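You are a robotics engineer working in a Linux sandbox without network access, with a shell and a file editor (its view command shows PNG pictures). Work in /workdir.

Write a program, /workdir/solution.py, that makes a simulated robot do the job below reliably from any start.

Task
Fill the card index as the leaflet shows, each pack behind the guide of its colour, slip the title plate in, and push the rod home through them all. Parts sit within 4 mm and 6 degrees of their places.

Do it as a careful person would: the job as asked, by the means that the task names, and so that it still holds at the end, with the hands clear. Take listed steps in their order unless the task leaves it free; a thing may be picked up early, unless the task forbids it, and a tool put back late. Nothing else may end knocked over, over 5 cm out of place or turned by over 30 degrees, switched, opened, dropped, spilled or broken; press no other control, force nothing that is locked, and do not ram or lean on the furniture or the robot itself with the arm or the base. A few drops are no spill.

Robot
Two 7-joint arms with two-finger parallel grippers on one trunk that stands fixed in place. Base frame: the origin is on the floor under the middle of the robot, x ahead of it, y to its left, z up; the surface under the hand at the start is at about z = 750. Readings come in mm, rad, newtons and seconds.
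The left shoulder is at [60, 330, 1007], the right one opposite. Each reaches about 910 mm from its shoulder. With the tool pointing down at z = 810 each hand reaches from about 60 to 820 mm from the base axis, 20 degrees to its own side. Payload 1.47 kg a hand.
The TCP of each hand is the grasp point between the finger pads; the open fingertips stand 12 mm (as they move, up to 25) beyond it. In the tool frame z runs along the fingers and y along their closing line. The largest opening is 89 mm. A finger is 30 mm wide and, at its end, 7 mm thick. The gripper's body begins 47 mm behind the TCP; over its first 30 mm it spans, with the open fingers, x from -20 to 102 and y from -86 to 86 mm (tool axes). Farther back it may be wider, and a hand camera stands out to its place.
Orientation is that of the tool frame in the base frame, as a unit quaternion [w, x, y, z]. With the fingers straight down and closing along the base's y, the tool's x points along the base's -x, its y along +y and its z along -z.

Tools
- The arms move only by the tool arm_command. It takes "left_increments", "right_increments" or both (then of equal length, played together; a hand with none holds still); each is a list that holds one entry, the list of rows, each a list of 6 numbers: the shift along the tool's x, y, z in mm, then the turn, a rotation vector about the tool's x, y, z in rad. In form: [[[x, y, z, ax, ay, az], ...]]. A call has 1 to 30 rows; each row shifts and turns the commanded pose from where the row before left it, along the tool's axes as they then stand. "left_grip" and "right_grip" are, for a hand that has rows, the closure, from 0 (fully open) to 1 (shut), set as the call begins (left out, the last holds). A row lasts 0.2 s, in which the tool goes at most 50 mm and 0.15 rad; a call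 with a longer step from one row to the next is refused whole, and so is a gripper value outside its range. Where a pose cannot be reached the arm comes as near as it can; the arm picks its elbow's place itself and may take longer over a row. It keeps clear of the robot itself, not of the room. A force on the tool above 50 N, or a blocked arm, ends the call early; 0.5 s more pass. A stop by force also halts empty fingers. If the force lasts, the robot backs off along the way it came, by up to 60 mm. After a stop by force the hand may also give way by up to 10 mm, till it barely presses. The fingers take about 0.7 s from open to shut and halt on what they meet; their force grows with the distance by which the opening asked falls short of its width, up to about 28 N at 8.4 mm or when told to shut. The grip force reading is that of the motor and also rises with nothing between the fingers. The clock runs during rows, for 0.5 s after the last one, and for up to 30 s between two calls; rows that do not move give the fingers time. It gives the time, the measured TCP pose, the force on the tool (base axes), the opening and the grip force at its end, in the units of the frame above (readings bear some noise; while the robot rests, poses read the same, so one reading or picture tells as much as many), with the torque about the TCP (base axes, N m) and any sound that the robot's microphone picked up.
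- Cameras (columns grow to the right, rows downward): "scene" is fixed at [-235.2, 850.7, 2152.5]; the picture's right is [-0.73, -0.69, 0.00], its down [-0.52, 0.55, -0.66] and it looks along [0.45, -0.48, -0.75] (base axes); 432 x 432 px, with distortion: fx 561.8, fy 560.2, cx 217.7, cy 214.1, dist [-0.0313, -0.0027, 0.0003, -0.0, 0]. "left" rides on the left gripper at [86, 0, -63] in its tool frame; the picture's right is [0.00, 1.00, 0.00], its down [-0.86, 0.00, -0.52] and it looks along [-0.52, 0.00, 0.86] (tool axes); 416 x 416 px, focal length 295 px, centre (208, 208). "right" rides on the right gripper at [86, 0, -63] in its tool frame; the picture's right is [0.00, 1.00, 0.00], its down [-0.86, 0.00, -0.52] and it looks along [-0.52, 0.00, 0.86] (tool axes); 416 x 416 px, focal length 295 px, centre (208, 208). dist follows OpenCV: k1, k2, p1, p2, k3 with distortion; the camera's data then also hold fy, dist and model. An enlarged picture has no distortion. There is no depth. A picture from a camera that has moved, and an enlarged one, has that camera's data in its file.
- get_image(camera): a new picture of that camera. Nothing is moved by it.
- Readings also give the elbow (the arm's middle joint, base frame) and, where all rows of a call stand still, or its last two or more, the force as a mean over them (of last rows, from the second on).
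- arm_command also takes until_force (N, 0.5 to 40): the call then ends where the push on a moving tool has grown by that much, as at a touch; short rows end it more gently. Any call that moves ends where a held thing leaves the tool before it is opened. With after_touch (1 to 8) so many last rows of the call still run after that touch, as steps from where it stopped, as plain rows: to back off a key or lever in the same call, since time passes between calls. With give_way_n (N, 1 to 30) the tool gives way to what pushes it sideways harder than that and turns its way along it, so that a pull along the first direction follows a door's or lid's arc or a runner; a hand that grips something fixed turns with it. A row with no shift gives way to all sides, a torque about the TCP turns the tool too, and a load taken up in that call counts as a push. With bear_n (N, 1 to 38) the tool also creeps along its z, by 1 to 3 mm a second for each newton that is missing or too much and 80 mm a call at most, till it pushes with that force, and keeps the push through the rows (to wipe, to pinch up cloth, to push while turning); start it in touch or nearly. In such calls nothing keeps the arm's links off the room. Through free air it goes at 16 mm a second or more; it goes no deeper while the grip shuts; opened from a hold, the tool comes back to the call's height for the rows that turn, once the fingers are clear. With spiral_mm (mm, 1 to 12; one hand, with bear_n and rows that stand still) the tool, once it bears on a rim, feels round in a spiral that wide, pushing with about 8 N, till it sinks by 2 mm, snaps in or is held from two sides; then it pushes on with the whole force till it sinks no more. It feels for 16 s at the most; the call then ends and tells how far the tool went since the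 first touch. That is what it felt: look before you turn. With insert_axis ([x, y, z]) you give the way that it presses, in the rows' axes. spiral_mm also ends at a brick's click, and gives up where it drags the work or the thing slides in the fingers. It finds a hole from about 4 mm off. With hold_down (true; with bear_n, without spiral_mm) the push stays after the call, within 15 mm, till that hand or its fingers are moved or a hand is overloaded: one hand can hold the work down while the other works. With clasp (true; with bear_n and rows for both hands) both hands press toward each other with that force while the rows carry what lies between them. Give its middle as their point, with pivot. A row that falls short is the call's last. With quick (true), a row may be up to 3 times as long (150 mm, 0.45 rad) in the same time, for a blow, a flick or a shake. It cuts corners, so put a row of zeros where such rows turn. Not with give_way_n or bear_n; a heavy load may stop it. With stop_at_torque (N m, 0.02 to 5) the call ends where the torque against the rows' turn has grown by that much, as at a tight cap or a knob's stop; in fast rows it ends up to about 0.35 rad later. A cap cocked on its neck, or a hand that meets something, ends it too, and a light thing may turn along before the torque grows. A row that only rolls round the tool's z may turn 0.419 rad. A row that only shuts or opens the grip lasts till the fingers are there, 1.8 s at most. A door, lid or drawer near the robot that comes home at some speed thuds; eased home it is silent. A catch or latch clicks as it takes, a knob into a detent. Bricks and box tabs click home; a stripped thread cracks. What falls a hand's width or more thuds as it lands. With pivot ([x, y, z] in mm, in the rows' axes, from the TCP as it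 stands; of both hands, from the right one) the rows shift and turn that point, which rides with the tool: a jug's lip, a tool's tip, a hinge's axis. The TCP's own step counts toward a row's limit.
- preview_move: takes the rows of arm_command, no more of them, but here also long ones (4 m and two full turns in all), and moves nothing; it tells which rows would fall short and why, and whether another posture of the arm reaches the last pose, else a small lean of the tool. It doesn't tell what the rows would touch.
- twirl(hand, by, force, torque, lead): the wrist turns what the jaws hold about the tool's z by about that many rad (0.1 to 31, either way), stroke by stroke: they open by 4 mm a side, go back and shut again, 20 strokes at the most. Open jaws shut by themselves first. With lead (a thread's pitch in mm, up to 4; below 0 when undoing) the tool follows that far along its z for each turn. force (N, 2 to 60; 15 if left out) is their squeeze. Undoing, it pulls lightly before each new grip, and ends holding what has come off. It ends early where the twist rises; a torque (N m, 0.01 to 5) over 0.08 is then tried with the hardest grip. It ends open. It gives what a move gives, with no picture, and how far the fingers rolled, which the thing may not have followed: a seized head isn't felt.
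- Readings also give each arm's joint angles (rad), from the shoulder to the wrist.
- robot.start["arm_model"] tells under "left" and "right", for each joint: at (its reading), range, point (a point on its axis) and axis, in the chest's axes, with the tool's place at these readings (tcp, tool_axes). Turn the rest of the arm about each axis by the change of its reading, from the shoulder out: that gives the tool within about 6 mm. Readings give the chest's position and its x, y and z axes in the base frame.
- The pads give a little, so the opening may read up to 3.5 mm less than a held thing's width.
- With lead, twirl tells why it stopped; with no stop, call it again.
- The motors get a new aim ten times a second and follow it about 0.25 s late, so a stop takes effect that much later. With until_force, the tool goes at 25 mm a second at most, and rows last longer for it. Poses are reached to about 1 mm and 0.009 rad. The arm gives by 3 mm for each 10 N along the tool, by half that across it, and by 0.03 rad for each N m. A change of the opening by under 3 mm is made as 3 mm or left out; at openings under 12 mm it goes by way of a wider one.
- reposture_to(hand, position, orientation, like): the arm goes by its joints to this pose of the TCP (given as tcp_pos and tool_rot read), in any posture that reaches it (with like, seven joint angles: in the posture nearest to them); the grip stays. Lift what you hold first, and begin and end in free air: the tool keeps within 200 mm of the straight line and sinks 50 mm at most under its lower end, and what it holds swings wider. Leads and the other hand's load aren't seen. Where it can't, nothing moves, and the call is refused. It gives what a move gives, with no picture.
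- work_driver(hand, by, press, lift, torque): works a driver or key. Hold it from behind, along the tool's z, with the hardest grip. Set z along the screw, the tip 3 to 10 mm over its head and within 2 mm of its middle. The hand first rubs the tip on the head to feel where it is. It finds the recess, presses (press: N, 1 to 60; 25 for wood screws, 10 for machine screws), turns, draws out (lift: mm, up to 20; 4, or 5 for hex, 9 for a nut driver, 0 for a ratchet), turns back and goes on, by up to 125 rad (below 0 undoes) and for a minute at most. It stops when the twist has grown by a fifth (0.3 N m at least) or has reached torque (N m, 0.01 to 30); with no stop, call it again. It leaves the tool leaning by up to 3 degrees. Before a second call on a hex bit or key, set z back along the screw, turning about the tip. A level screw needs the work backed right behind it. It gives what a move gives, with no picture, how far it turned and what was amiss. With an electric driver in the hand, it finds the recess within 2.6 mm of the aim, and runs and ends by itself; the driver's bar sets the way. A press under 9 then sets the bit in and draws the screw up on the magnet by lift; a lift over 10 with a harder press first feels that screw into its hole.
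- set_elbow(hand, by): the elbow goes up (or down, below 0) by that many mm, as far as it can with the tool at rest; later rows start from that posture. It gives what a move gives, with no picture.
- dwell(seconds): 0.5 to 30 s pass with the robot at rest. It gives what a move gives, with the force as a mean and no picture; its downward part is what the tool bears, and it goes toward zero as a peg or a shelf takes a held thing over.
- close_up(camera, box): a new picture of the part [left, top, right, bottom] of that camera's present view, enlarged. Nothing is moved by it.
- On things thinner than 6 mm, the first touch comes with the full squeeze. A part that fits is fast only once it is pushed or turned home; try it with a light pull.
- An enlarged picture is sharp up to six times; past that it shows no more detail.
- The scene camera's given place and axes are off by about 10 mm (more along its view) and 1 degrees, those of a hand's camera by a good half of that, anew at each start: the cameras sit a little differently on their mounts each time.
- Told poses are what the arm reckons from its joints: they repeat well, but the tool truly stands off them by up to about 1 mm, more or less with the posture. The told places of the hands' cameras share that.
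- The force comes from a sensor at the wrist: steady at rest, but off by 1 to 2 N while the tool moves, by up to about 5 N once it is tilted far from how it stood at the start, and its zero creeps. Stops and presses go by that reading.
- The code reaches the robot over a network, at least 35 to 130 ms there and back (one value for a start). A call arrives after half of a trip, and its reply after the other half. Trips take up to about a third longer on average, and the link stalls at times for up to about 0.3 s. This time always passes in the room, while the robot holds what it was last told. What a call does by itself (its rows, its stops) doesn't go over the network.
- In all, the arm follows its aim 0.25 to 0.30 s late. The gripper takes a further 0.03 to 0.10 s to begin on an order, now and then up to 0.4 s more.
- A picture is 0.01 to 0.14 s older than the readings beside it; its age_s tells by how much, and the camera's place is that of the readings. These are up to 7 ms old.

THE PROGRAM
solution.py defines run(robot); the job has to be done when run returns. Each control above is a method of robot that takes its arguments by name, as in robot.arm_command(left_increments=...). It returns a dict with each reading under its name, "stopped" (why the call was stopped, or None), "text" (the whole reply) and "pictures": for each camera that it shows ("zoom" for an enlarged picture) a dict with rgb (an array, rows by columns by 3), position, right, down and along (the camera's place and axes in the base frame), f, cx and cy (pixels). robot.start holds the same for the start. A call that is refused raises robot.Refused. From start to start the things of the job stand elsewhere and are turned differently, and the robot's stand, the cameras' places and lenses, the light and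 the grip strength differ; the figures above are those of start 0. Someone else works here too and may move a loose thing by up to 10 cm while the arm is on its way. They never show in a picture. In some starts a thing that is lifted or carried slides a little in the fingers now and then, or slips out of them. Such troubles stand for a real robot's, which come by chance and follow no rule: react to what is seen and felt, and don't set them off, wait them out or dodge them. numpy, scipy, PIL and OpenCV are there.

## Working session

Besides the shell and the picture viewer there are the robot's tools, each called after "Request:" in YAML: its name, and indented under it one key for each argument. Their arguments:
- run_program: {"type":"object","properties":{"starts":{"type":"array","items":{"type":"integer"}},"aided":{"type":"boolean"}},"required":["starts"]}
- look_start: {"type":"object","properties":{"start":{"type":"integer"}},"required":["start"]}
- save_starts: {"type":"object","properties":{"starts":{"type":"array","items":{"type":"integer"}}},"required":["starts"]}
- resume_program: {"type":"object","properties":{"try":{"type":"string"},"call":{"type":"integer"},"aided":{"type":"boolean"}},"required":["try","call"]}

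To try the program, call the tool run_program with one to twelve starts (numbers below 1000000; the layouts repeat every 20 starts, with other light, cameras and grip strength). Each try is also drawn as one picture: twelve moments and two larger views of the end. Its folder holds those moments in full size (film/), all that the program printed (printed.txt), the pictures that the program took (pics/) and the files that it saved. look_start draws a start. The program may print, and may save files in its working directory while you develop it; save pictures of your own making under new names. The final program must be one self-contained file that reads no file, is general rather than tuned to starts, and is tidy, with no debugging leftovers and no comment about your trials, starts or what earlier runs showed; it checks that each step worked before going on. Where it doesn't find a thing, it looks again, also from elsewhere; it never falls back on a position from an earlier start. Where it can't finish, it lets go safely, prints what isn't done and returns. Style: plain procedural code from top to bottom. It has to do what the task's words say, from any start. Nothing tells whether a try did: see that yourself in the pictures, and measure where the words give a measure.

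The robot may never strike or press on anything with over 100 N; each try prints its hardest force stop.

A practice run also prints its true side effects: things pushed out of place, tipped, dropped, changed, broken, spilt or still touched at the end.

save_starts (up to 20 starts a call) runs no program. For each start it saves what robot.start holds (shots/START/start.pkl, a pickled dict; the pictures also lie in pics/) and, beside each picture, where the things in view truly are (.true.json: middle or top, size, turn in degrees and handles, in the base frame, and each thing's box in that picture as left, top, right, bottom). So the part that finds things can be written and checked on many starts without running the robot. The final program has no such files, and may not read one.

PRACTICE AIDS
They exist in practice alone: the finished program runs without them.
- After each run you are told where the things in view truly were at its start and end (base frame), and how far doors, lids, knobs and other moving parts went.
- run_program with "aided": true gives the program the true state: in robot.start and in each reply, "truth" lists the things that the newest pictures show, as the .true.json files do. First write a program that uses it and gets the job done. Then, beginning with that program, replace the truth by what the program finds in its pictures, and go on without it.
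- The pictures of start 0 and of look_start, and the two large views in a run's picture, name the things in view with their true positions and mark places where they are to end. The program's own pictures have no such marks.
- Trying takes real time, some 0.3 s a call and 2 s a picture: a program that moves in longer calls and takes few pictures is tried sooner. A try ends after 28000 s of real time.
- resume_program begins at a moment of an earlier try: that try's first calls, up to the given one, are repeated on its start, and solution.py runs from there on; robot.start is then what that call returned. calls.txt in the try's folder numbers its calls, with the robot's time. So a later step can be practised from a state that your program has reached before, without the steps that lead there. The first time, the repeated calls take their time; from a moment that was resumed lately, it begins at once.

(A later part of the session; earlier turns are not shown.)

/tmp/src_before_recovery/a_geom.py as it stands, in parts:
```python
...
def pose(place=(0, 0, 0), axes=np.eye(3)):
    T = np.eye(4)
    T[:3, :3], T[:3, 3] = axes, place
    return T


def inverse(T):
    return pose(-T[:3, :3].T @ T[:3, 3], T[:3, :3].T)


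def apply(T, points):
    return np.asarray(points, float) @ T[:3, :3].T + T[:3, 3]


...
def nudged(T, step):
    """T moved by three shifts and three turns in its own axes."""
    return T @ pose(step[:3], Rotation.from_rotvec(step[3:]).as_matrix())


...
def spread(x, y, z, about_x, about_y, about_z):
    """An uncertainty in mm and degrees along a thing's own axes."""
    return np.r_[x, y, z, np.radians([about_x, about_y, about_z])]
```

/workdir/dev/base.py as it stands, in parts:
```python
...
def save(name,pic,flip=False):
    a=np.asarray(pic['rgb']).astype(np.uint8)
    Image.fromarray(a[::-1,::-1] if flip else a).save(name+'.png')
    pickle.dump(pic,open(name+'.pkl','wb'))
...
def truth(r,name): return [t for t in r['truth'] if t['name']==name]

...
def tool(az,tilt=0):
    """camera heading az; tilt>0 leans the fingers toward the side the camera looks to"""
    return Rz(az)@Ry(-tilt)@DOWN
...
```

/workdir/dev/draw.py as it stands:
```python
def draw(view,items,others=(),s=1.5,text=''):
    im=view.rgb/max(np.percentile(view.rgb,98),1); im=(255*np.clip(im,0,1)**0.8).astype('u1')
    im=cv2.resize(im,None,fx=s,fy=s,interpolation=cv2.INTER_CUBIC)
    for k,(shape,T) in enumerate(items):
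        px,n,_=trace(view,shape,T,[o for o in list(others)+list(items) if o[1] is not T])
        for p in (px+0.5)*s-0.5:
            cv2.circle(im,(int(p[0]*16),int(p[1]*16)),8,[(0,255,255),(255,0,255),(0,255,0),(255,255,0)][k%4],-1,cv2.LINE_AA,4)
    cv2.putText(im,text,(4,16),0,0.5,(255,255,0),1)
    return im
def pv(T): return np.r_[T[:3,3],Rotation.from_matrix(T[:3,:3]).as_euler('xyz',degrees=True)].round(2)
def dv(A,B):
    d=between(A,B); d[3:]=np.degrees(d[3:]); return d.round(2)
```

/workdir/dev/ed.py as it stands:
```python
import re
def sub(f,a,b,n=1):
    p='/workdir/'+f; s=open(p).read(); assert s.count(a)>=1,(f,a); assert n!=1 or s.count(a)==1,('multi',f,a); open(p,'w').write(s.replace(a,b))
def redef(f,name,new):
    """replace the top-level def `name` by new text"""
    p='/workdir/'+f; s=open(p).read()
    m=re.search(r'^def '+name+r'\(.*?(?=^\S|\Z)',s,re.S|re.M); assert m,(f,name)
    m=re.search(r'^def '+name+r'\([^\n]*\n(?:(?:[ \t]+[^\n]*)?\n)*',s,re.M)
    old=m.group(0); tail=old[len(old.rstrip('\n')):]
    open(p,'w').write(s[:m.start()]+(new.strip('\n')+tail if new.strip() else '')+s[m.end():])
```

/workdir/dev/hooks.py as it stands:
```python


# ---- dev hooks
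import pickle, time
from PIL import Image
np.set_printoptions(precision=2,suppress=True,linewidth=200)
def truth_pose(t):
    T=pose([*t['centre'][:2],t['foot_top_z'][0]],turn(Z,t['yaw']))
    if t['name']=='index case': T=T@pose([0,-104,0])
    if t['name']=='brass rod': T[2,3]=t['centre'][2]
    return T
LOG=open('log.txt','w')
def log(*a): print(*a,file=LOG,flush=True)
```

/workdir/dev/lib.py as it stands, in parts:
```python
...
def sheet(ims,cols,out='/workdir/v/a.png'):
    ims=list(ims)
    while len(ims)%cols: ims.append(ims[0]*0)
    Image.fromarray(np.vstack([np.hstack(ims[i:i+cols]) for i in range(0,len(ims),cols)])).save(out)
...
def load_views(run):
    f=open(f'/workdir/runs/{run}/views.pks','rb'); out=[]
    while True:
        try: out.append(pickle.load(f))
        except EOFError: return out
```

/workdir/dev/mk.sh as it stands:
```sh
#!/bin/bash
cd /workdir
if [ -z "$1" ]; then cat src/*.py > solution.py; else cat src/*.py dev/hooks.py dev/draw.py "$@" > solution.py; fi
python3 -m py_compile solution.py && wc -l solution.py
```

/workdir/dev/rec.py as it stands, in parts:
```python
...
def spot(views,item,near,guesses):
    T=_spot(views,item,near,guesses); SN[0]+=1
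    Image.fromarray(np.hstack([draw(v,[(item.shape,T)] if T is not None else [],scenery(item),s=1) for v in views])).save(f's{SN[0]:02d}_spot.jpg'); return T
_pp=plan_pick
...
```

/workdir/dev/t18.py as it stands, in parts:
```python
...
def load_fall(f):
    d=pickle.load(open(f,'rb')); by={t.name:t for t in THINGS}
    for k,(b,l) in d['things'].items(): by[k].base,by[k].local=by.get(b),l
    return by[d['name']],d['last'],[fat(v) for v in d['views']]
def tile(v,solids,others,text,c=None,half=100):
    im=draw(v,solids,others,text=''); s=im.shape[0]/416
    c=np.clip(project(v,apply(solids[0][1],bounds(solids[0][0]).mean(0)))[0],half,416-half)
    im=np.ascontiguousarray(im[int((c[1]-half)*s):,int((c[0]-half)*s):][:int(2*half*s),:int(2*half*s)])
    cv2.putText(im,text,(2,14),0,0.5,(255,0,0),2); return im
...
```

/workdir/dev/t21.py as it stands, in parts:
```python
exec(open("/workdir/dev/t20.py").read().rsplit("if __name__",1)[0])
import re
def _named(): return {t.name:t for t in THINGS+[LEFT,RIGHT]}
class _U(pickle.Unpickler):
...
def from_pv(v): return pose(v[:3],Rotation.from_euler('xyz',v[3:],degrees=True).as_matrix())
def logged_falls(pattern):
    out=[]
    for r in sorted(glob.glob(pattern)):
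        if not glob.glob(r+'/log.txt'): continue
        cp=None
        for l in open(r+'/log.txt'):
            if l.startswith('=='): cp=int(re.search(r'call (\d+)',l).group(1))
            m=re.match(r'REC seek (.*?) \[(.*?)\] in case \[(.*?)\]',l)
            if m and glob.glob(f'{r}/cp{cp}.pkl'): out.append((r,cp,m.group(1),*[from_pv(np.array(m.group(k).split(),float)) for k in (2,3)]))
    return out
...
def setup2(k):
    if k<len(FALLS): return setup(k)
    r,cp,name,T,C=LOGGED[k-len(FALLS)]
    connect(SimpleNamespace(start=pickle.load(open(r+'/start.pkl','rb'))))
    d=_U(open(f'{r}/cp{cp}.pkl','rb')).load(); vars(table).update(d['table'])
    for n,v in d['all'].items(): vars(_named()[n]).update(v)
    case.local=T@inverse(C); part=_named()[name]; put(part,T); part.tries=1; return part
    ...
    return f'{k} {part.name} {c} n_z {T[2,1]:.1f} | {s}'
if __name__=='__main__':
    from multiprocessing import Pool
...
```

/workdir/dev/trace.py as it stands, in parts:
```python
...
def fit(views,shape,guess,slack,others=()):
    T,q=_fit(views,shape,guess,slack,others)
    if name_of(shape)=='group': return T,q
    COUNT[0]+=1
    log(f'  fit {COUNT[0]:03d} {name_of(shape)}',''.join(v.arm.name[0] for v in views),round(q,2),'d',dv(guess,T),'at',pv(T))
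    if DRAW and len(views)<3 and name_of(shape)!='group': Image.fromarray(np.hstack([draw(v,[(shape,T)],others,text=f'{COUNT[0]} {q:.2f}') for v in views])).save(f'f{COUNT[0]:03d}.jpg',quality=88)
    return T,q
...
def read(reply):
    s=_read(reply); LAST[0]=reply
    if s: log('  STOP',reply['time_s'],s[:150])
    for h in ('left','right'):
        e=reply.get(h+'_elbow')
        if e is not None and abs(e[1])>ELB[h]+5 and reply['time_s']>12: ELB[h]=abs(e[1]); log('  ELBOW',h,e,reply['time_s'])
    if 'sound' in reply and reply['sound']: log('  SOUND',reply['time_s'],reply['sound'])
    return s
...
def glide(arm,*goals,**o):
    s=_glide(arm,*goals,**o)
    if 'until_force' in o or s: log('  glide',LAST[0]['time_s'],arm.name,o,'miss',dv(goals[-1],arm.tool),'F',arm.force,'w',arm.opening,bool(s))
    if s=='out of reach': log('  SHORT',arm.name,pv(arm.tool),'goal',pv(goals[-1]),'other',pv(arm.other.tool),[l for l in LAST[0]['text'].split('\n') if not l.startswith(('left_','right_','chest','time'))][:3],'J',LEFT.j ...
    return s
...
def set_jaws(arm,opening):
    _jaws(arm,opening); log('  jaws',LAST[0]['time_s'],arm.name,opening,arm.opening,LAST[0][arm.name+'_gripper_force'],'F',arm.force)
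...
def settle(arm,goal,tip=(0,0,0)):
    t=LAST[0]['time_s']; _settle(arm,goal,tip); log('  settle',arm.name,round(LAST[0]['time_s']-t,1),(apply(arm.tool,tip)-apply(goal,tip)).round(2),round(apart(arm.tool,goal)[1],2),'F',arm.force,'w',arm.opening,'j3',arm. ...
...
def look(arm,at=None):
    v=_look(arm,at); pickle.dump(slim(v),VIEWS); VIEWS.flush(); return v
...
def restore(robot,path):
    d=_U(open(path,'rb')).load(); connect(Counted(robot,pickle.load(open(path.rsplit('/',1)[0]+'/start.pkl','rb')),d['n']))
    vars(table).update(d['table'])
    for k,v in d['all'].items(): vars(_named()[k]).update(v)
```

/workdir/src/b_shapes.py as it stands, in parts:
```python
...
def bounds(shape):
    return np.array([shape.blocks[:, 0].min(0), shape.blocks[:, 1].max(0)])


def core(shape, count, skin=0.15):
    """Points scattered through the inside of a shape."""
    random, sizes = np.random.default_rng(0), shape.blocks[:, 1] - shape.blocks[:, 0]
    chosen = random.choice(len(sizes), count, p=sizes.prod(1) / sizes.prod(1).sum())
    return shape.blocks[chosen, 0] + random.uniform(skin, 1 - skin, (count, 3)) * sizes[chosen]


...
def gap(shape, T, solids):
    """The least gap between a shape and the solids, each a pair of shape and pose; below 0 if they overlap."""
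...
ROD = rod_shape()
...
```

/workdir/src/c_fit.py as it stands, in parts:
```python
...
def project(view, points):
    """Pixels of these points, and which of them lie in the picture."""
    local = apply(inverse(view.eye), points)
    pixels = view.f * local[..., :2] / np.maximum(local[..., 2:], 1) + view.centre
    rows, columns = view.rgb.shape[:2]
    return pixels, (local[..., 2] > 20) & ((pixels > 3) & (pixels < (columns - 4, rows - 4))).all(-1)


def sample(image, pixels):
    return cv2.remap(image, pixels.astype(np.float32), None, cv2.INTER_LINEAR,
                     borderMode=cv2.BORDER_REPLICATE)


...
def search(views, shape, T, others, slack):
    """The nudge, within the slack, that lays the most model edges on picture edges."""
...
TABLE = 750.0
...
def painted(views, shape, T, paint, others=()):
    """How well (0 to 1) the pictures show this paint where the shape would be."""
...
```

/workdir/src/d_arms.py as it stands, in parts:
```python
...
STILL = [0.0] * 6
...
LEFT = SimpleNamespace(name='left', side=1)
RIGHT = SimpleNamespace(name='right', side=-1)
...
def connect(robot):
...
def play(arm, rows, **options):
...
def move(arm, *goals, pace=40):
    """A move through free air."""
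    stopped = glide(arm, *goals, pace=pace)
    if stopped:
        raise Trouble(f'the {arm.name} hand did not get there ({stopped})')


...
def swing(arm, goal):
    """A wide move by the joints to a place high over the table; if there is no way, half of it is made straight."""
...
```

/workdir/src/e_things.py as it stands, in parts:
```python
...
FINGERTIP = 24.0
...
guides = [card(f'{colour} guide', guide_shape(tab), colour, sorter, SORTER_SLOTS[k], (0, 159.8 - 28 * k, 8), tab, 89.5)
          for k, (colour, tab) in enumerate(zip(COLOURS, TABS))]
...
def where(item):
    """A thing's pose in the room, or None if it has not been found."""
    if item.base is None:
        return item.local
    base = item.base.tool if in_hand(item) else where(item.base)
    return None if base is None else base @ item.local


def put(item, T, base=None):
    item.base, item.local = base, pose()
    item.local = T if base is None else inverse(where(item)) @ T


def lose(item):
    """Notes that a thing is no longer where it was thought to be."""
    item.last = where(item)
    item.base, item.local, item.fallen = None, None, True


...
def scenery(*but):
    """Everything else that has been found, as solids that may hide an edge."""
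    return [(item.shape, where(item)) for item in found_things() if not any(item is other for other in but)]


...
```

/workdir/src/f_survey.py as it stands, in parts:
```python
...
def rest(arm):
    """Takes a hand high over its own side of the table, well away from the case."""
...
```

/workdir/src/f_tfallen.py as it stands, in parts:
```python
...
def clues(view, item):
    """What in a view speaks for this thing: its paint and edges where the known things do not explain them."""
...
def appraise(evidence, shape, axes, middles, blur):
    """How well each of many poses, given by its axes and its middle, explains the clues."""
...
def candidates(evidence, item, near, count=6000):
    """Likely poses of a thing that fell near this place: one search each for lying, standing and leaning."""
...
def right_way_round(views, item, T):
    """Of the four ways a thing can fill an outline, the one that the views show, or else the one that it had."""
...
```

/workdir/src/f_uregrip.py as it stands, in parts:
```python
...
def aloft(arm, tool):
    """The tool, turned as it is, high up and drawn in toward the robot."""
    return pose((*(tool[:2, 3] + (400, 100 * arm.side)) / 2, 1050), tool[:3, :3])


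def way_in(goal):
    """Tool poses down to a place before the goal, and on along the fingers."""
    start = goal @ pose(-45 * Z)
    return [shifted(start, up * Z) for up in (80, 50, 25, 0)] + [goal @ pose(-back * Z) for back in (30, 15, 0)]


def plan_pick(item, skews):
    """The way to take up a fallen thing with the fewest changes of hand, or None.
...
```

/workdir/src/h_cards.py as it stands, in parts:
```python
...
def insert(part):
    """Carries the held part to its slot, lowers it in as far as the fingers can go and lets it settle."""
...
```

```bash
cd /workdir && grep -n '^==' runs/035_start218/log.txt | tail -3; grep -n 'REC seek pink guide' -A3 runs/035_start218/log.txt | head -5 | cut -c1-150; sed -n '414,424p' runs/035_start218/calls.txt | tr '\n' ';'; cat > /tmp/x.py <<'E'
def run(robot):
    restore(robot,sorted(glob.glob('/workdir/runs/035_start218/cp*.pkl'),key=lambda s:int(s.split('cp')[-1][:-4]))[-2]); read(robot.start); arm=RIGHT; arm.aim=arm.tool; LEFT.aim=LEFT.tool
    part=guides[2]; put(part,pose((528,-111.6,751.2),Rotation.from_euler('xyz',(-90,0,-116),degrees=True).as_matrix()))
    plan=plan_pick(part,[(0,0)]); grip=plan.grip; way=way_in(where(part)@grip); rest(LEFT); swing(arm,aloft(arm,way[0])); set_jaws(arm,89); move(arm,way[0],way[3],pace=20)
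    for rep in range(2):
      for pre,ask,lean in product((2,6,12),(76,73),(0,)):
        set_jaws(arm,84); move(arm,where(part)@grip@pose(-45*Z),pace=15)
        T,q=fit([look(arm)],part.shape,where(part),spread(6,1,6,.5,5,.5),scenery(part)); put(part,T); goal=T@grip
        settle(arm,goal@pose(-16*Z),FINGERTIP*Z)
        glide(arm,goal@pose(4*Z),pace=2,until_force=2); z0=arm.tool[2,3]
        play(arm,[[0,0,pre/3,0,0,0]]*3+[STILL]); arm.aim=arm.aim@pose(pre*Z); f0=arm.force[2]; m=np.array(LAST[0]['right_moment'])@arm.tool[:3,:3]
        set_jaws(arm,ask); s=f'pre {pre} ask {ask} q {q:.2f} z0 {z0:.1f} F {f0:.0f} M {m[:2].round(2)} | w {arm.opening} g {LAST[0]["right_gripper_force"]} F {arm.force[2]:.0f}'
        st=glide(arm,goal@pose(-20*Z),pace=3); s+=f' | up w {arm.opening} g {LAST[0]["right_gripper_force"]} {"LEFT" if st else ""}'
        if not st and LAST[0]["right_gripper_force"]>6:
            st=play(arm,[[0,0,-12,0,0,0],[0,0,12,0,0,0]]*4+[STILL]*2); s+=f' | shake w {arm.opening} g {LAST[0]["right_gripper_force"]} {"LEFT" if st else ""}'
            glide(arm,goal@pose(-1.5*Z),pace=3,until_force=3)
        print(s)
E
dev/mk.sh dev/trace.py /tmp/x.py
```

```text
139:== pink pack call 251 t 421.4
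198:== pink guide call 364 t 600.7
376:== clear_away call 667 t 1069.0
228:REC seek pink guide [ 528.04 -111.65  751.69  -90.27   -0.14 -116.04] in case [111.06 108.61   1.2  -90.31  -0.02 -26.18] cpu 8
229-REC plan 1 cpu 0 ('right', 'w77.5 at [38.  2. 39.] dir [-0.  1. -0.] cam [ 1.  0. -0.]', 89.0, array([1., 0.]))
230-  jaws 677.1 right 89 88.8 0.1 F [ 1.  -0.3 -0.2]
231-  fit 109 pink guide r 0.79 d [-0.15  0.27  0.08  0.08 -0.04  0.3 ] at [ 528.18 -111.54  751.41  -90.19    0.15 -115.99]
--
414 672.6 s reposture_to;415 676.1 s reposture_to;416 677.1 s arm_command;417 680.7 s arm_command;418 681.8 s dwell;419 681.9 s get_image;420 683.1 s arm_command;421 684.8 s arm_command;422 686.3 s arm_command;423 688.3 s arm_command;424 689.8 s arm_command;1759 solution.py
```

Request:
resume_program:
  try: "035_start218"
  call: 413

```text
start 218: the program ran to its end; ended at 855 s after 121 calls; force stops 0; side effects: index guide pink is still touched; picture: runs/037_start218/film.png
truly, at the start (base frame, mm): index case middle [576.0, 142.0, 794.0], turned 86.0 degrees; index pack middle [450.0, 368.0, 795.0], turned 26.0 degrees; tab guide middle [417.0, -339.0, 805.0], turned 3.0 degrees; index pack middle [497.0, 271.0, 795.0], turned 26.0 degrees; tab guide middle [412.0, -243.0, 805.0], turned 3.0 degrees; index pack middle [418.0, 433.0, 795.0], turned 26.0 degrees; tab guide middle [419.0, -371.0, 805.0], turned 3.0 degrees; index pack middle [482.0, 303.0, 795.0], turned 26.0 degrees; tab guide middle [410.0, -211.0, 805.0], turned 3.0 degrees; index pack middle [434.0, 400.0, 795.0], turned 26.0 degrees; tab guide middle [415.0, -307.0, 805.0], turned 3.0 degrees; index pack middle [466.0, 336.0, 795.0], turned 26.0 degrees; tab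 guide middle [413.0, -275.0, 805.0], turned 3.0 degrees; back stop middle [791.0, 294.0, 785.0], turned 22.0 degrees; title plate middle [408.0, -179.0, 778.0], turned 3.0 degrees; brass rod middle [675.0, -183.0, 770.0], turned -17.0 degrees
truly, at the end (base frame, mm): index case middle [523.0, -1.0, 794.0], turned -90.0 degrees; index pack middle [450.0, 368.0, 795.0], turned 26.0 degrees; tab guide middle [417.0, -339.0, 805.0], turned 3.0 degrees; index pack middle [497.0, 271.0, 795.0], turned 26.0 degrees; tab guide middle [412.0, -243.0, 805.0], turned 3.0 degrees; index pack middle [418.0, 433.0, 795.0], turned 26.0 degrees; tab guide middle [419.0, -371.0, 805.0], turned 3.0 degrees; index pack middle [538.0, -1.0, 795.0], turned 90.0 degrees; tab guide middle [582.0, -128.0, 751.0], turned -109.0 degrees; index pack middle [566.0, -1.0, 795.0], turned -90.0 degrees; tab guide middle [552.0, 0.0, 805.0], turned -90.0 degrees; index pack middle [594.0, 0.0, 795.0], turned -90.0 degrees; tab guide middle [580.0, -1.0, 805.0], turned -90.0 degrees; back stop middle [613.0, 0.0, 793.0], turned -90.0 degrees; title plate middle [408.0, -179.0, 778.0], turned 3.0 degrees; brass rod middle [675.0, -183.0, 770.0], turned -17.0 degrees
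pre 2 ask 76 q 0.79 z0 764.3 F 4 M [-0.15  0.04] | w 77.3 g 3.7 F 7 | up w 77.3 g 2.7 
pre 2 ask 73 q 0.79 z0 764.0 F 4 M [-0.22  0.06] | w 77.3 g 18.0 F 9 | up w 77.3 g 16.7  | shake w 72.9 g 0.1 LEFT
pre 6 ask 76 q 0.79 z0 764.1 F 13 M [-0.41  0.27] | w 77.3 g 26.5 F 16 | up w 75.9 g 0.1 LEFT
pre 6 ask 73 q 0.79 z0 763.9 F 16 M [-0.66  0.36] | w 77.3 g 18.1 F 15 | up w 77.3 g 18.1  | shake w 77.3 g 17.6 
pre 12 ask 76 q 0.79 z0 764.0 F 21 M [-0.56  0.28] | w 89.2 g 8.5 F 11 | up w 75.9 g 0.0 LEFT
pre 12 ask 73 q 0.82 z0 764.4 F 18 M [-0.43  0.22] | w 78.4 g 3.7 F 10 | up w 73.6 g 0.1 LEFT
pre 2 ask 76 q 0.79 z0 764.3 F 4 M [-0.15  0.03] | w 77.3 g 7.7 F 8 | up w 77.3 g 0.1 
pre 2 ask 73 q 0.81 z0 764.3 F 4 M [-0.3   0.04] | w 72.5 g 7.1 F 11 | up w 73.1 g 0.0 LEFT
pre 6 ask 76 q 0.78 z0 764.0 F 8 M [-0.2  -0.12] | w 77.3 g 13.6 F 13 | up w 76.8 g 0.9 LEFT
pre 6 ask 73 q 0.79 z0 764.0 F 14 M [-0.54  0.1 ] | w 76.8 g 18.2 F 15 | up w 76.8 g 17.2  | shake w 76.8 g 17.9 
pre 12 ask 76 q 0.78 z0 764.2 F 13 M [-0.35  0.17] | w 78.0 g 2.2 F 7 | up w 75.9 g 0.1 
pre 12 ask 73 q 0.79 z0 764.4 F 14 M [-0.14 -0.06] | w 74.8 g 9.0 F 20 | up w 66.5 g 2.2 LEFT
```

```bash
cd /workdir && cat > /tmp/x.py <<'E'
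def run(robot):
    restore(robot,sorted(glob.glob('/workdir/runs/035_start218/cp*.pkl'),key=lambda s:int(s.split('cp')[-1][:-4]))[-2]); read(robot.start); arm=RIGHT; arm.aim=arm.tool; LEFT.aim=LEFT.tool
    part=guides[2]; put(part,pose((528,-111.6,751.2),Rotation.from_euler('xyz',(-90,0,-116),degrees=True).as_matrix()))
    plan=plan_pick(part,[(0,0)]); grip=plan.grip; way=way_in(where(part)@grip); rest(LEFT); swing(arm,aloft(arm,way[0])); set_jaws(arm,89); move(arm,way[0],way[3],pace=20)
    M=lambda:np.array(LAST[0]['right_moment'])@arm.tool[:3,:3]
    for rep in range(3):
      for pre,ask in ((0,73),(3,73),(0,0),(3,70)):
        set_jaws(arm,83); move(arm,where(part)@grip@pose(-45*Z),pace=15)
        T,q=fit([look(arm)],part.shape,where(part),spread(6,1,6,.5,5,.5),scenery(part)); put(part,T); goal=T@grip
        goal=pose(goal[:3,3],Rotation.align_vectors(-Z,goal[:3,2])[0].as_matrix()@goal[:3,:3])
        settle(arm,goal@pose(-16*Z),FINGERTIP*Z); m0,f0=M(),arm.force[2]
        glide(arm,goal@pose(4*Z),pace=2,until_force=2); s=f'pre {pre} ask {ask} :'
        play(arm,[[0,0,1.5,0,0,0]]+[STILL]*2); arm.aim=arm.aim@pose(1.5*Z)
        for k in range(6):
            lever=1000*(M()-m0)[0]/(arm.force[2]-f0); s+=f' {lever:.0f}/{arm.force[2]-f0:.0f}N/{1000*arm.tool[2,1]:.0f}'
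            if abs(lever)<20: break
            play(arm,[[0,0,0,0.008*np.sign(lever),0,0]]+[STILL]*2); arm.aim=nudged(arm.aim,[0,0,0,0.008*np.sign(lever),0,0])
        if pre: play(arm,[[0,0,pre/3,0,0,0]]*3+[STILL]); arm.aim=arm.aim@pose(pre*Z)
        set_jaws(arm,ask); s+=f' | w {arm.opening} g {LAST[0]["right_gripper_force"]} F {arm.force[2]:.0f} lever {1000*(M()-m0)[0]/(arm.force[2]-f0):.0f}'
        st=glide(arm,goal@pose(-20*Z),pace=3); s+=f' | up w {arm.opening} g {LAST[0]["right_gripper_force"]} {"LEFT" if st else ""}'
        if not st and LAST[0]["right_gripper_force"]>6 and arm.opening>70:
            st=play(arm,[[0,0,-12,0,0,0],[0,0,12,0,0,0]]*4+[STILL]*2); s+=f' | shake w {arm.opening} {"LEFT" if st else "OK"}'
            glide(arm,goal@pose(-1.5*Z),pace=3,until_force=3)
        print(s)
E
dev/mk.sh dev/trace.py /tmp/x.py
```

```text
1766 solution.py
```

Request:
resume_program:
  try: "035_start218"
  call: 413

```text
start 218: the program ran to its end; ended at 906 s after 157 calls; force stops 1, the hardest at 50 N; side effects: none; picture: runs/038_start218/film.png
truly, at the start (base frame, mm): index case middle [576.0, 142.0, 794.0], turned 86.0 degrees; index pack middle [450.0, 368.0, 795.0], turned 26.0 degrees; tab guide middle [417.0, -339.0, 805.0], turned 3.0 degrees; index pack middle [497.0, 271.0, 795.0], turned 26.0 degrees; tab guide middle [412.0, -243.0, 805.0], turned 3.0 degrees; index pack middle [418.0, 433.0, 795.0], turned 26.0 degrees; tab guide middle [419.0, -371.0, 805.0], turned 3.0 degrees; index pack middle [482.0, 303.0, 795.0], turned 26.0 degrees; tab guide middle [410.0, -211.0, 805.0], turned 3.0 degrees; index pack middle [434.0, 400.0, 795.0], turned 26.0 degrees; tab guide middle [415.0, -307.0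, 805.0], turned 3.0 degrees; index pack middle [466.0, 336.0, 795.0], turned 26.0 degrees; tab guide middle [413.0, -275.0, 805.0], turned 3.0 degrees; back stop middle [791.0, 294.0, 785.0], turned 22.0 degrees; title plate middle [408.0, -179.0, 778.0], turned 3.0 degrees; brass rod middle [675.0, -183.0, 770.0], turned -17.0 degrees
truly, at the end (base frame, mm): index case middle [523.0, -1.0, 794.0], turned -90.0 degrees; index pack middle [450.0, 368.0, 795.0], turned 26.0 degrees; tab guide middle [417.0, -339.0, 805.0], turned 3.0 degrees; index pack middle [497.0, 271.0, 795.0], turned 26.0 degrees; tab guide middle [412.0, -243.0, 805.0], turned 3.0 degrees; index pack middle [418.0, 433.0, 795.0], turned 26.0 degrees; tab guide middle [419.0, -371.0, 805.0], turned 3.0 degrees; index pack middle [538.0, -1.0, 795.0], turned 90.0 degrees; tab guide middle [594.0, -131.0, 751.0], turned -114.0 degrees; index pack middle [566.0, -1.0, 795.0], turned -90.0 degrees; tab guide middle [552.0, 0.0, 805.0], turned -90.0 degrees; index pack middle [594.0, -1.0, 795.0], turned -90.0 degrees; tab guide middle [580.0, -1.0, 805.0], turned -90.0 degrees; back stop middle [613.0, -1.0, 793.0], turned -90.0 degrees; title plate middle [408.0, -179.0, 778.0], turned 3.0 degrees; brass rod middle [675.0, -183.0, 770.0], turned -17.0 degrees
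pre 0 ask 73 : 20/2N/0 7/3N/0 | w 76.8 g 19.2 F 8 lever -19 | up w 72.9 g 0.1 LEFT
pre 3 ask 73 : 174/0N/-2 -177/-0N/-2 -87/-0N/-2 224/0N/13 -22/0N/-2 -136/-0N/13 | w 77.3 g 18.2 F 9 lever 37 | up w 77.3 g 17.8  | shake w 77.3 OK
pre 0 ask 0 : 0/4N/2 | w 77.3 g 26.6 F 8 lever 22 | up w 77.3 g 26.0  | shake w 77.3 OK
pre 3 ask 70 : 4/2N/-1 | w 72.5 g 10.0 F 17 lever -5 | up w 70.4 g 0.1 LEFT
pre 0 ask 73 : -57/2N/-1 -26/3N/0 38/3N/9 34/3N/4 -12/3N/0 | w 77.3 g 17.5 F 8 lever -8 | up w 69.9 g 0.7 LEFT
pre 3 ask 73 : 32/2N/-4 41/3N/-12 43/3N/-19 26/0N/-27 -45/2N/-28 -50/3N/-25 | w 73.6 g 0.6 F 2 lever -31 | up w 73.1 g 0.1 
pre 0 ask 0 : -54/2N/-1 31/3N/2 9/3N/0 | w 0.0 g 22.3 F 3 lever -10 | up w 0.0 g 22.4 LEFT
pre 3 ask 70 : 9/2N/0 | w 76.8 g 26.4 F 14 lever -9 | up w 76.8 g 24.7  | shake w 76.8 OK
pre 0 ask 73 : -8/2N/-1 | w 77.3 g 18.5 F 8 lever -23 | up w 77.3 g 18.5  | shake w 77.3 OK
pre 3 ask 73 : 66/2N/-1 -36/3N/-4 51/2N/0 -9/3N/-4 | w 76.8 g 17.2 F 16 lever -38 | up w 76.8 g 17.2  | shake w 76.8 OK
pre 0 ask 0 : 9/2N/1 | w 77.3 g 26.4 F 6 lever -22 | up w 77.3 g 26.0  | shake w 0.0 LEFT
pre 3 ask 70 : 1/2N/-1 | w 76.8 g 26.3 F 15 lever -38 | up w 69.9 g 0.0 LEFT
```

```bash
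cd /workdir && ls runs/035_start223/*spot.jpg runs/035_start219/*spot.jpg runs/035_start220/*spot.jpg | sed 's/runs.035_start//; s/_spot.jpg//' | tr '\n' ' '; python3 -c "
from PIL import Image
import glob
f=lambda r:sorted(glob.glob(f'runs/035_start{r}/*spot.jpg'))
ims=[Image.open(p) for p in (f(220)[-1],f(223)[3],f(219)[11])]
im=Image.new('RGB',(416*4,416*3))
for k,i in enumerate(ims): im.paste(i,(0,416*k))
im.resize((1400,1050)).save('v/a.png')"
```

```text
219/s01 219/s02 219/s03 219/s04 219/s05 219/s06 219/s07 219/s08 219/s09 219/s10 219/s11 219/s12 219/s13 219/s14 219/s15 219/s16 219/s17 219/s18 219/s19 219/s20 219/s21 219/s22 219/s23 219/s24 219/s25 219/s26 219/s27 219/s28 219/s29 219/s30 219/s31 219/s32 219/s33 219/s34 219/s35 219/s36 219/s37 219/s38 219/s39 219/s40 220/s01 220/s02 220/s03 220/s04 220/s05 220/s06 220/s07 220/s08 223/s01 223/s02 223/s03 223/s04 223/s05 223/s06 223/s07 223/s08 223/s09 223/s10 223/s11 223/s12 223/s13 223/s14 223/s15 223/s16 223/s17 223/s18 223/s19 223/s20 223/s21 223/s22 223/s23 223/s24 223/s25 223/s26 223/s27 223/s28 223/s29 223/s30 223/s31 223/s32 223/s33 
```

View /workdir/v/a.png

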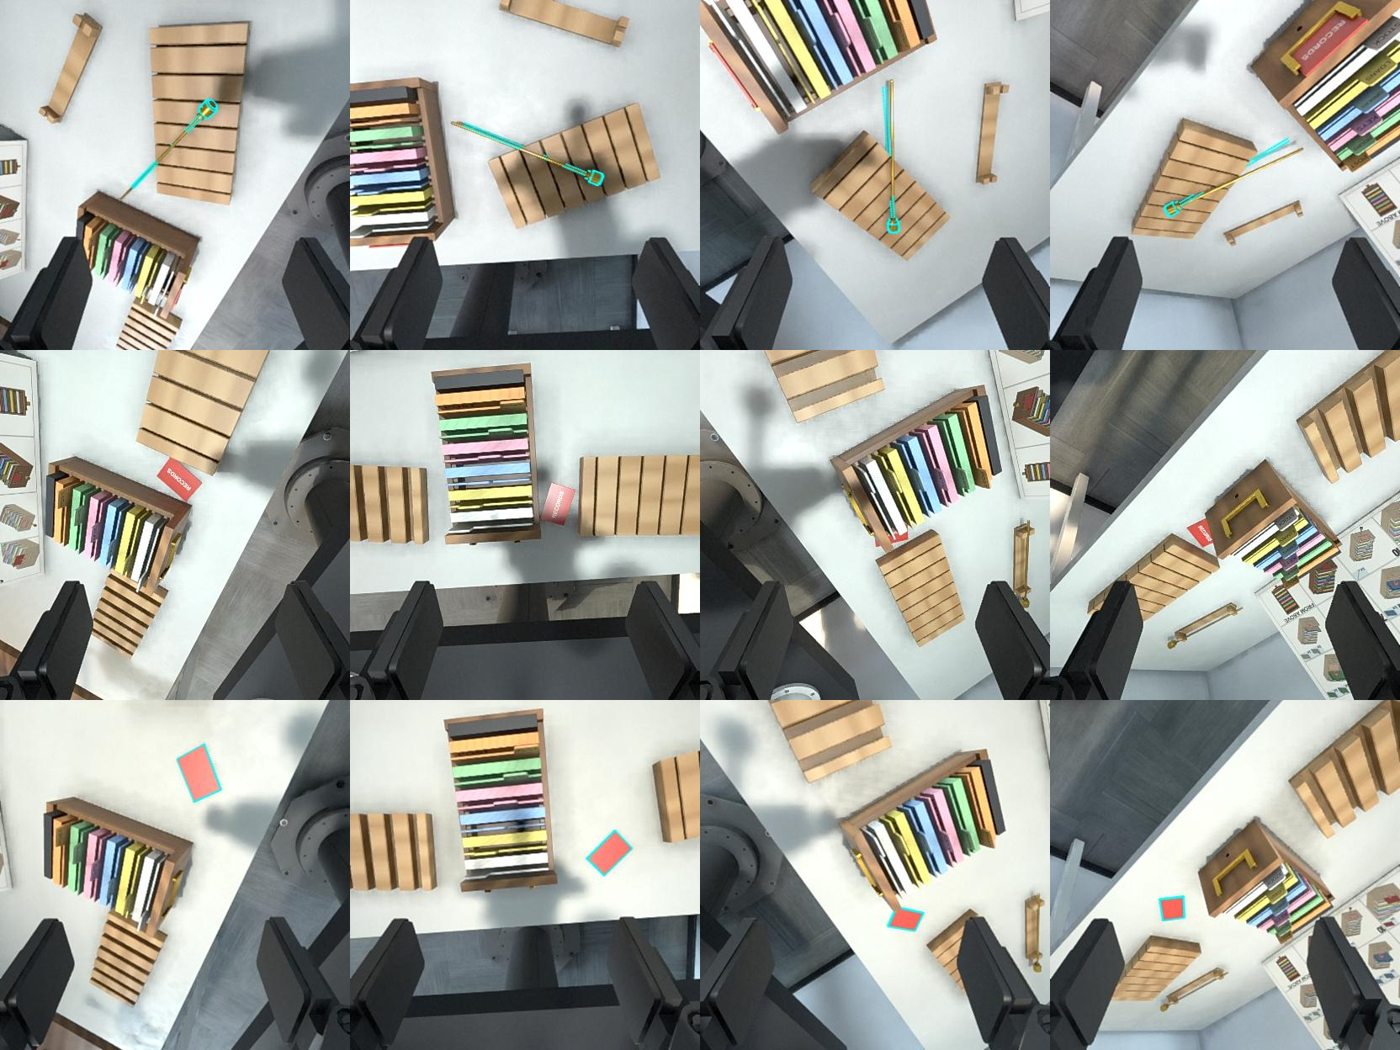

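```bash
cd /workdir && cat > dev/t23.py <<'E'
exec(open('/workdir/dev/t21.py').read().rsplit("if __name__",1)[0])
def load_spot(run,k,name):
    """the four views behind the k-th spot picture of a run"""
    r=f'/workdir/runs/{run}'; V=load_views(run); im=np.array(Image.open(f'{r}/s{k:02d}_spot.jpg'))
    small=lambda a:cv2.resize(np.asarray(a,np.float32).mean(2),(26,26),interpolation=cv2.INTER_AREA).ravel()
    S=np.array([small(v['rgb']) for v in V]); idx=[int(np.argmax([np.corrcoef(small(im[:,416*j:416*j+416]),s)[0,1] for s in S])) for j in range(im.shape[1]//416)]
    cp=[int(re.search(r'call (\d+)',l).group(1)) for l in open(r+'/log.txt') if l.startswith('== '+name)][0]
    connect(SimpleNamespace(start=pickle.load(open(r+'/start.pkl','rb'))))
    d=_U(open(f'{r}/cp{cp}.pkl','rb')).load(); vars(table).update(d['table'])
    for n,v in d['all'].items(): vars(_named()[n]).update(v)
    l=[l for l in open(r+'/log.txt') if l.startswith('DROP '+name)][0]
    item=_named()[name]; put(item,from_pv(np.array(re.search(r'\[(.*?)\]',l).group(1).split(),float))); lose(item); item.tries=1
    return item,[fat(V[i]) for i in idx]
def explain(item,views):
    near=apply(item.last,bounds(item.shape).mean(0))*(1,1,0)+(TABLE+40)*Z
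    evidence,middle=[clues(view,item) for view in views],bounds(item.shape).mean(0)
    for guess in candidates(evidence,item,near):
        T=right_way_round(views,item,fit(views,item.shape,guess,spread(3,3,3,3,3,3),scenery(item))[0])
        T,share=fit(views,item.shape,T,spread(2,2,2,2,2,2),scenery(item))
        print(apply(guess,middle).round(),appraise(evidence,item.shape,guess[None,:3,:3],apply(guess,[middle]),1.2).round(2),'->',pv(T).round(),'share',round(share,2),'paint',round(painted(views,item.shape,T,item.paint,scenery(item)),2),'gap',round(gap(item.shape,T,scenery(item)),1),appraise(evidence,item.shape,T[None,:3,:3],apply(T,[middle]),1.2).round(2))
    return evidence
if __name__=='__main__':
    ims=[]
    for a in (('035_start223',4,'title plate'),('035_start220',8,'rod')):
        item,V=load_spot(*a); ev=explain(item,V)
        ims+=[np.dstack([np.clip(128+127*e[2][...,0],0,255)]*3).astype('u1') for e in ev]
        if item is plate:
            for v in V: print(sample(v.colours,project(v,np.array([[[403,-110,752.],[412,-112,752],[420,-90,752]]]))[0])[0].round(2).tolist())
    sheet([cv2.resize(i,(300,300)) for i in ims],4)
E
python3 dev/t23.py
```

```text
[410. -99. 750.] [0.32] -> [ 403. -118.  749.  -89.    1.  -21.] share 0.84 paint 0.14 gap 1.5 [0.27]
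[ 407. -109.  768.] [0.22] -> [ 404. -118.  749.  -39.    1.  -21.] share 0.55 paint 0.12 gap 4.0 [0.19]
[ 407. -108.  768.] [0.21] -> [ 404. -118.  749.  -39.    1.  -21.] share 0.55 paint 0.12 gap 4.0 [0.19]
[[-0.5600000023841858, 0.9399999976158142, -0.41999998688697815], [-0.5699999928474426, 0.9700000286102295, -0.4300000071525574], [-0.7300000190734863, 1.100000023841858, -0.46000000834465027]]
[[-0.36000001430511475, 0.6100000143051147, -0.30000001192092896], [-0.25, 0.5400000214576721, -0.27000001072883606], [-0.09000000357627869, 0.2800000011920929, -0.15000000596046448]]
[[-0.8100000023841858, 1.25, -0.41999998688697815], [-0.41999998688697815, 0.6600000262260437, -0.28999999165534973], [-0.6800000071525574, 0.0, 0.019999999552965164]]
[[-0.800000011920929, 1.3200000524520874, -0.5299999713897705], [-0.800000011920929, 1.309999942779541, -0.5199999809265137], [-1.159999966621399, 0.6200000047683716, 0.009999999776482582]]
[ 551. -259.  745.] [0.01] -> [ 553. -259.  746.   -9.    9.   18.] share 0.71 paint 0.0 gap -13.7 [-0.02]
[ 595. -258.  743.] [0.01] -> [ 593. -264.  743.  -15.   10. -141.] share 0.16 paint 0.01 gap -18.2 [-0.12]
[652. -13. 799.] [0.01] -> [ 653.  -15.  799.  -42.    3. -177.] share 0.23 paint 0.01 gap -9.1 [-0.01]
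```

View /workdir/v/a.png

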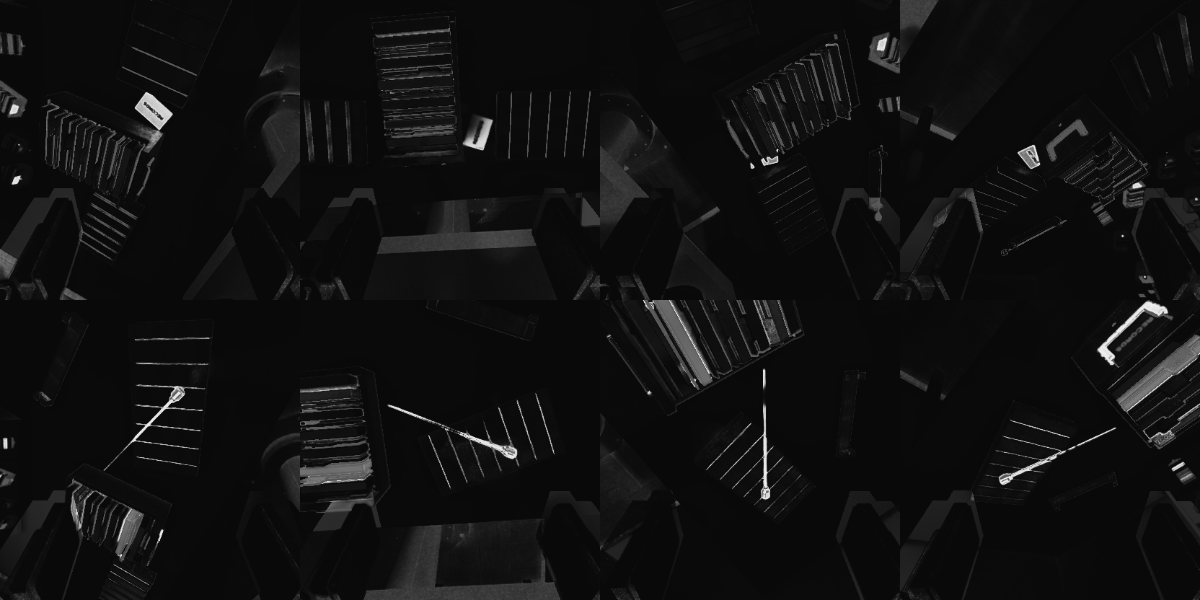

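```bash
cd /workdir && cat > /tmp/e5.py <<'E'
import sys; sys.path.insert(0,'/workdir/dev')
from ed import *
redef('src/f_tfallen.py','appraise','''
def read_clues(view, depth, layers, x, y, z):
    """The clues at points in the camera's frame; 0 where they are hidden."""
    column, row = (np.clip(view.f * u / z + c + 0.5, 0, len(depth) - 1).astype(int) for u, c in zip((x, y), view.centre))
    return layers.reshape(-1, 3)[row * len(depth) + column] * (z < depth[row, column] + 3)[..., None]


def hot_spots(evidence, near):
    """The points over the table where the views agree most on unexplained paint."""
    points = np.mgrid[-250:250:4.0, -250:250:4.0, 2:100:4.0].reshape(3, -1).T + (*near[:2], TABLE)
    votes = sum(read_clues(view, depth, cv2.GaussianBlur(layers, (0, 0), 1), *apply(inverse(view.eye), points).T)[:, 0]
                for view, depth, layers in evidence)
    return points[np.argsort(-votes)[:400]]


def appraise(evidence, shape, axes, middles, blur):
    """How well each of many poses, given by its axes and its middle, explains the clues."""
    size = np.ptp(bounds(shape), axis=0)
    edges = shape.edges[shape.edges[:, 4] == 0] if size[1] < size[0] else shape.edges
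    edges = edges[np.linspace(0, len(edges) - 1, 48).astype(int)]
    points = np.float32(np.vstack([edges[:, :3], core(shape, 80, 0)]) - bounds(shape).mean(0))
    scores = 0
    for view, depth, layers in evidence:
        if shape is ROD:
            layers = np.dstack([cv2.dilate(layers[..., 0], np.ones((2 * int(blur) + 1,) * 2)), layers[..., 1:]])
        R, t = np.float32(view.eye[:3, :3].T @ axes), np.float32((middles - view.eye[:3, 3]) @ view.eye[:3, :3])
        x, y, z = np.moveaxis(R @ points.T + t[..., None], 1, 0)
        seen = read_clues(view, depth, cv2.GaussianBlur(layers, (0, 0), blur), x, y, z)
        dx, dy, dz = np.moveaxis(R @ np.float32(edges[:, 3:6].T), 1, 0)
        along = dx - dz * x[:, :48] / z[:, :48] + 1j * (dy - dz * y[:, :48] / z[:, :48])
        lines = -(along ** 2 / (abs(along) + 0.01) * (seen[:, :48, 1] - 1j * seen[:, :48, 2])).real.mean(1)
        facing = abs(np.einsum('nij,ni->nj', R, t / np.linalg.norm(t, axis=1, keepdims=True))) @ (size.min() / size)
        scores = scores + facing * seen[:, 48:, 0].mean(1) + 0.5 * np.sqrt(blur) * lines
    return scores / len(evidence)
''')
redef('src/f_tfallen.py','candidates','''
def candidates(evidence, item, near, count=8000):
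    """Likely poses of a thing that fell near this place: one search each for lying, standing and leaning."""
    random, middle = np.random.default_rng(item.tries), bounds(item.shape).mean(0)
    seeds, size, poses = hot_spots(evidence, near), np.ptp(bounds(item.shape), axis=0), []
    for tilt, tilts in ((90 * (item is not rod), 2), (0, 10), (45, 90)):
        angles = np.c_[random.uniform(0, 360, count), random.normal(tilt, tilts, count),
                       180 * random.integers(0, 2, count) * (tilt > 0) + random.normal(0, tilts, count)]
        axes = Rotation.from_euler('ZXY', angles, degrees=True).as_matrix()
        middles = random.choice(seeds, count) + np.einsum('nij,nj->ni', axes, middle - core(item.shape, count))
        for blur in np.geomspace(6, 1.2, 14):
            middles[:, 2] = np.maximum(middles[:, 2], TABLE - 4 + abs(axes[:, 2]) @ size / 2)
            best = np.argsort(-appraise(evidence, item.shape, axes, middles, blur))[:60]
            steps = random.normal(size=(900, 6)) * random.random((900, 1)) * blur
            steps[:60] = 0
            best = np.tile(best, 15)
            axes = Rotation.from_rotvec(6 * steps[:, 3:] / max(size.max(), 100)).as_matrix() @ axes[best]
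            middles = middles[best] + 2.5 * steps[:, :3]
        poses.append(pose(middles[0], axes[0]) @ pose(-middle))
    return poses
''')
E
cp src/f_tfallen.py /tmp/f_tfallen_old.py; python3 /tmp/e5.py; cat > dev/t24.py <<'E'
exec(open('/workdir/dev/t23.py').read().rsplit("if __name__",1)[0])
def one(k):
    if isinstance(k,tuple): item,views=load_spot(*k); truth=None
    else:
        item,last,views=load_fall(FALLS[k]); truth=P[k]; item.last=truth; item.base=item.local=None
    near=apply(item.last,bounds(item.shape).mean(0))*(1,1,0)+(TABLE+40)*Z if truth is None else last
    t=time.time(); evidence,middle=[clues(view,item) for view in views],bounds(item.shape).mean(0); s=''
    for guess in candidates(evidence,item,near):
        T=right_way_round(views,item,fit(views,item.shape,guess,spread(3,3,3,3,3,3),scenery(item))[0])
        T,share=fit(views,item.shape,T,spread(2,2,2,2,2,2),scenery(item))
        ok='' if truth is None else 'OK' if np.linalg.norm(apply(T,middle)-apply(truth,middle))<4 and abs(T[:3,1]@truth[:3,1])>.99 else 'xx'
        s+=f' | {ok} s{share:.2f} p{painted(views,item.shape,T,item.paint,scenery(item)):.2f} g{gap(item.shape,T,scenery(item)):.0f} a{appraise(evidence,item.shape,T[None,:3,:3],apply(T,[middle]),1.2)[0]:.2f}'+(f' {pv(T).round()}' if truth is None else '')
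    return f'{k} {item.name[:8]} {time.time()-t:.0f}s'+s
if __name__=='__main__':
    from multiprocessing import Pool
    for s in Pool(2).imap(one,[('035_start223',4,'title plate'),('035_start220',8,'rod'),('035_start219',13,'rod')]+list(range(len(FALLS)))): print(s.replace('0.','.'),flush=True)
E
OMP_NUM_THREADS=1 OPENBLAS_NUM_THREADS=1 python3 dev/t24.py | sed 's/  */ /g'
```

```text
('035_start223', 4, 'title plate') title pl 4s | s.84 p.14 g2 a.27 [ 403. -118. 749. -88. 1. -21.] | s.55 p.12 g4 a.20 [ 404. -118. 749. -39. 1. -21.] | s.55 p.12 g4 a.19 [ 404. -118. 749. -39. 1. -21.]
('035_start220', 8, 'rod') rod 5s | s.70 p.32 g1 a1.00 [ 571. -191. 779. -4. 18. -26.] | s.70 p.33 g1 a1.01 [ 571. -191. 779. -4. 27. -27.] | s.70 p.33 g1 a1.01 [ 571. -191. 779. -4. 27. -27.]
('035_start219', 13, 'rod') rod 5s | s.80 p.33 g123 a.68 [ 95. -308. 755. -1. 3. 54.] | s.80 p.33 g123 a.69 [ 95. -308. 755. -1. 9. 54.] | s.76 p.35 g143 a.61 [ 955. -311. 755. -7. -89. 124.]multiprocessing.pool.RemoteTraceback: 
"""
Traceback (most recent call last):
  File "/workdir/dev/t24.py", line 8, in one
    for guess in candidates(evidence,item,near):
                 ~~~~~~~~~~^^^^^^^^^^^^^^^^^^^^
  File "/workdir/src/f_tfallen.py", line 73, in candidates
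    seeds, size, poses = hot_spots(evidence, near), np.ptp(bounds(item.shape), axis=0), []
                         ~~~~~~~~~^^^^^^^^^^^^^^^^
  File "/workdir/src/f_tfallen.py", line 43, in hot_spots
    points = np.mgrid[-250:250:4.0, -250:250:4.0, 2:100:4.0].reshape(3, -1).T + (*near[:2], TABLE)
             ~~~~~~~~~~~~~~~~~~~~~~~~~~~~~~~~~~~~~~~~~~~~~~~~~~~~~~~~~~~~~~~~~^~~~~~~~~~~~~~~~~~~~
ValueError: setting an array element with a sequence. The requested array has an inhomogeneous shape after 1 dimensions. The detected shape was (3,) + inhomogeneous part.
"""

The above exception was the direct cause of the following exception:

Traceback (most recent call last):
  File "/workdir/dev/t24.py", line 16, in <module>
    for s in Pool(2).imap(one,[('035_start223',4,'title plate'),('035_start220',8,'rod'),('035_start219',13,'rod')]+list(range(len(FALLS)))): print(s.replace('0.','.'),flush=True)
             ~~~~~~~~~~~~^^^^^^^^^^^^^^^^^^^^^^^^^^^^^^^^^^^^^^^^^^^^^^^^^^^^^^^^^^^^^^^^^^^^^^^^^^^^^^^^^^^^^^^^^^^^^^^^^^^^^^^^^^^^^^^^^^^
ValueError: setting an array element with a sequence. The requested array has an inhomogeneous shape after 1 dimensions. The detected shape was (3,) + inhomogeneous part.
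```

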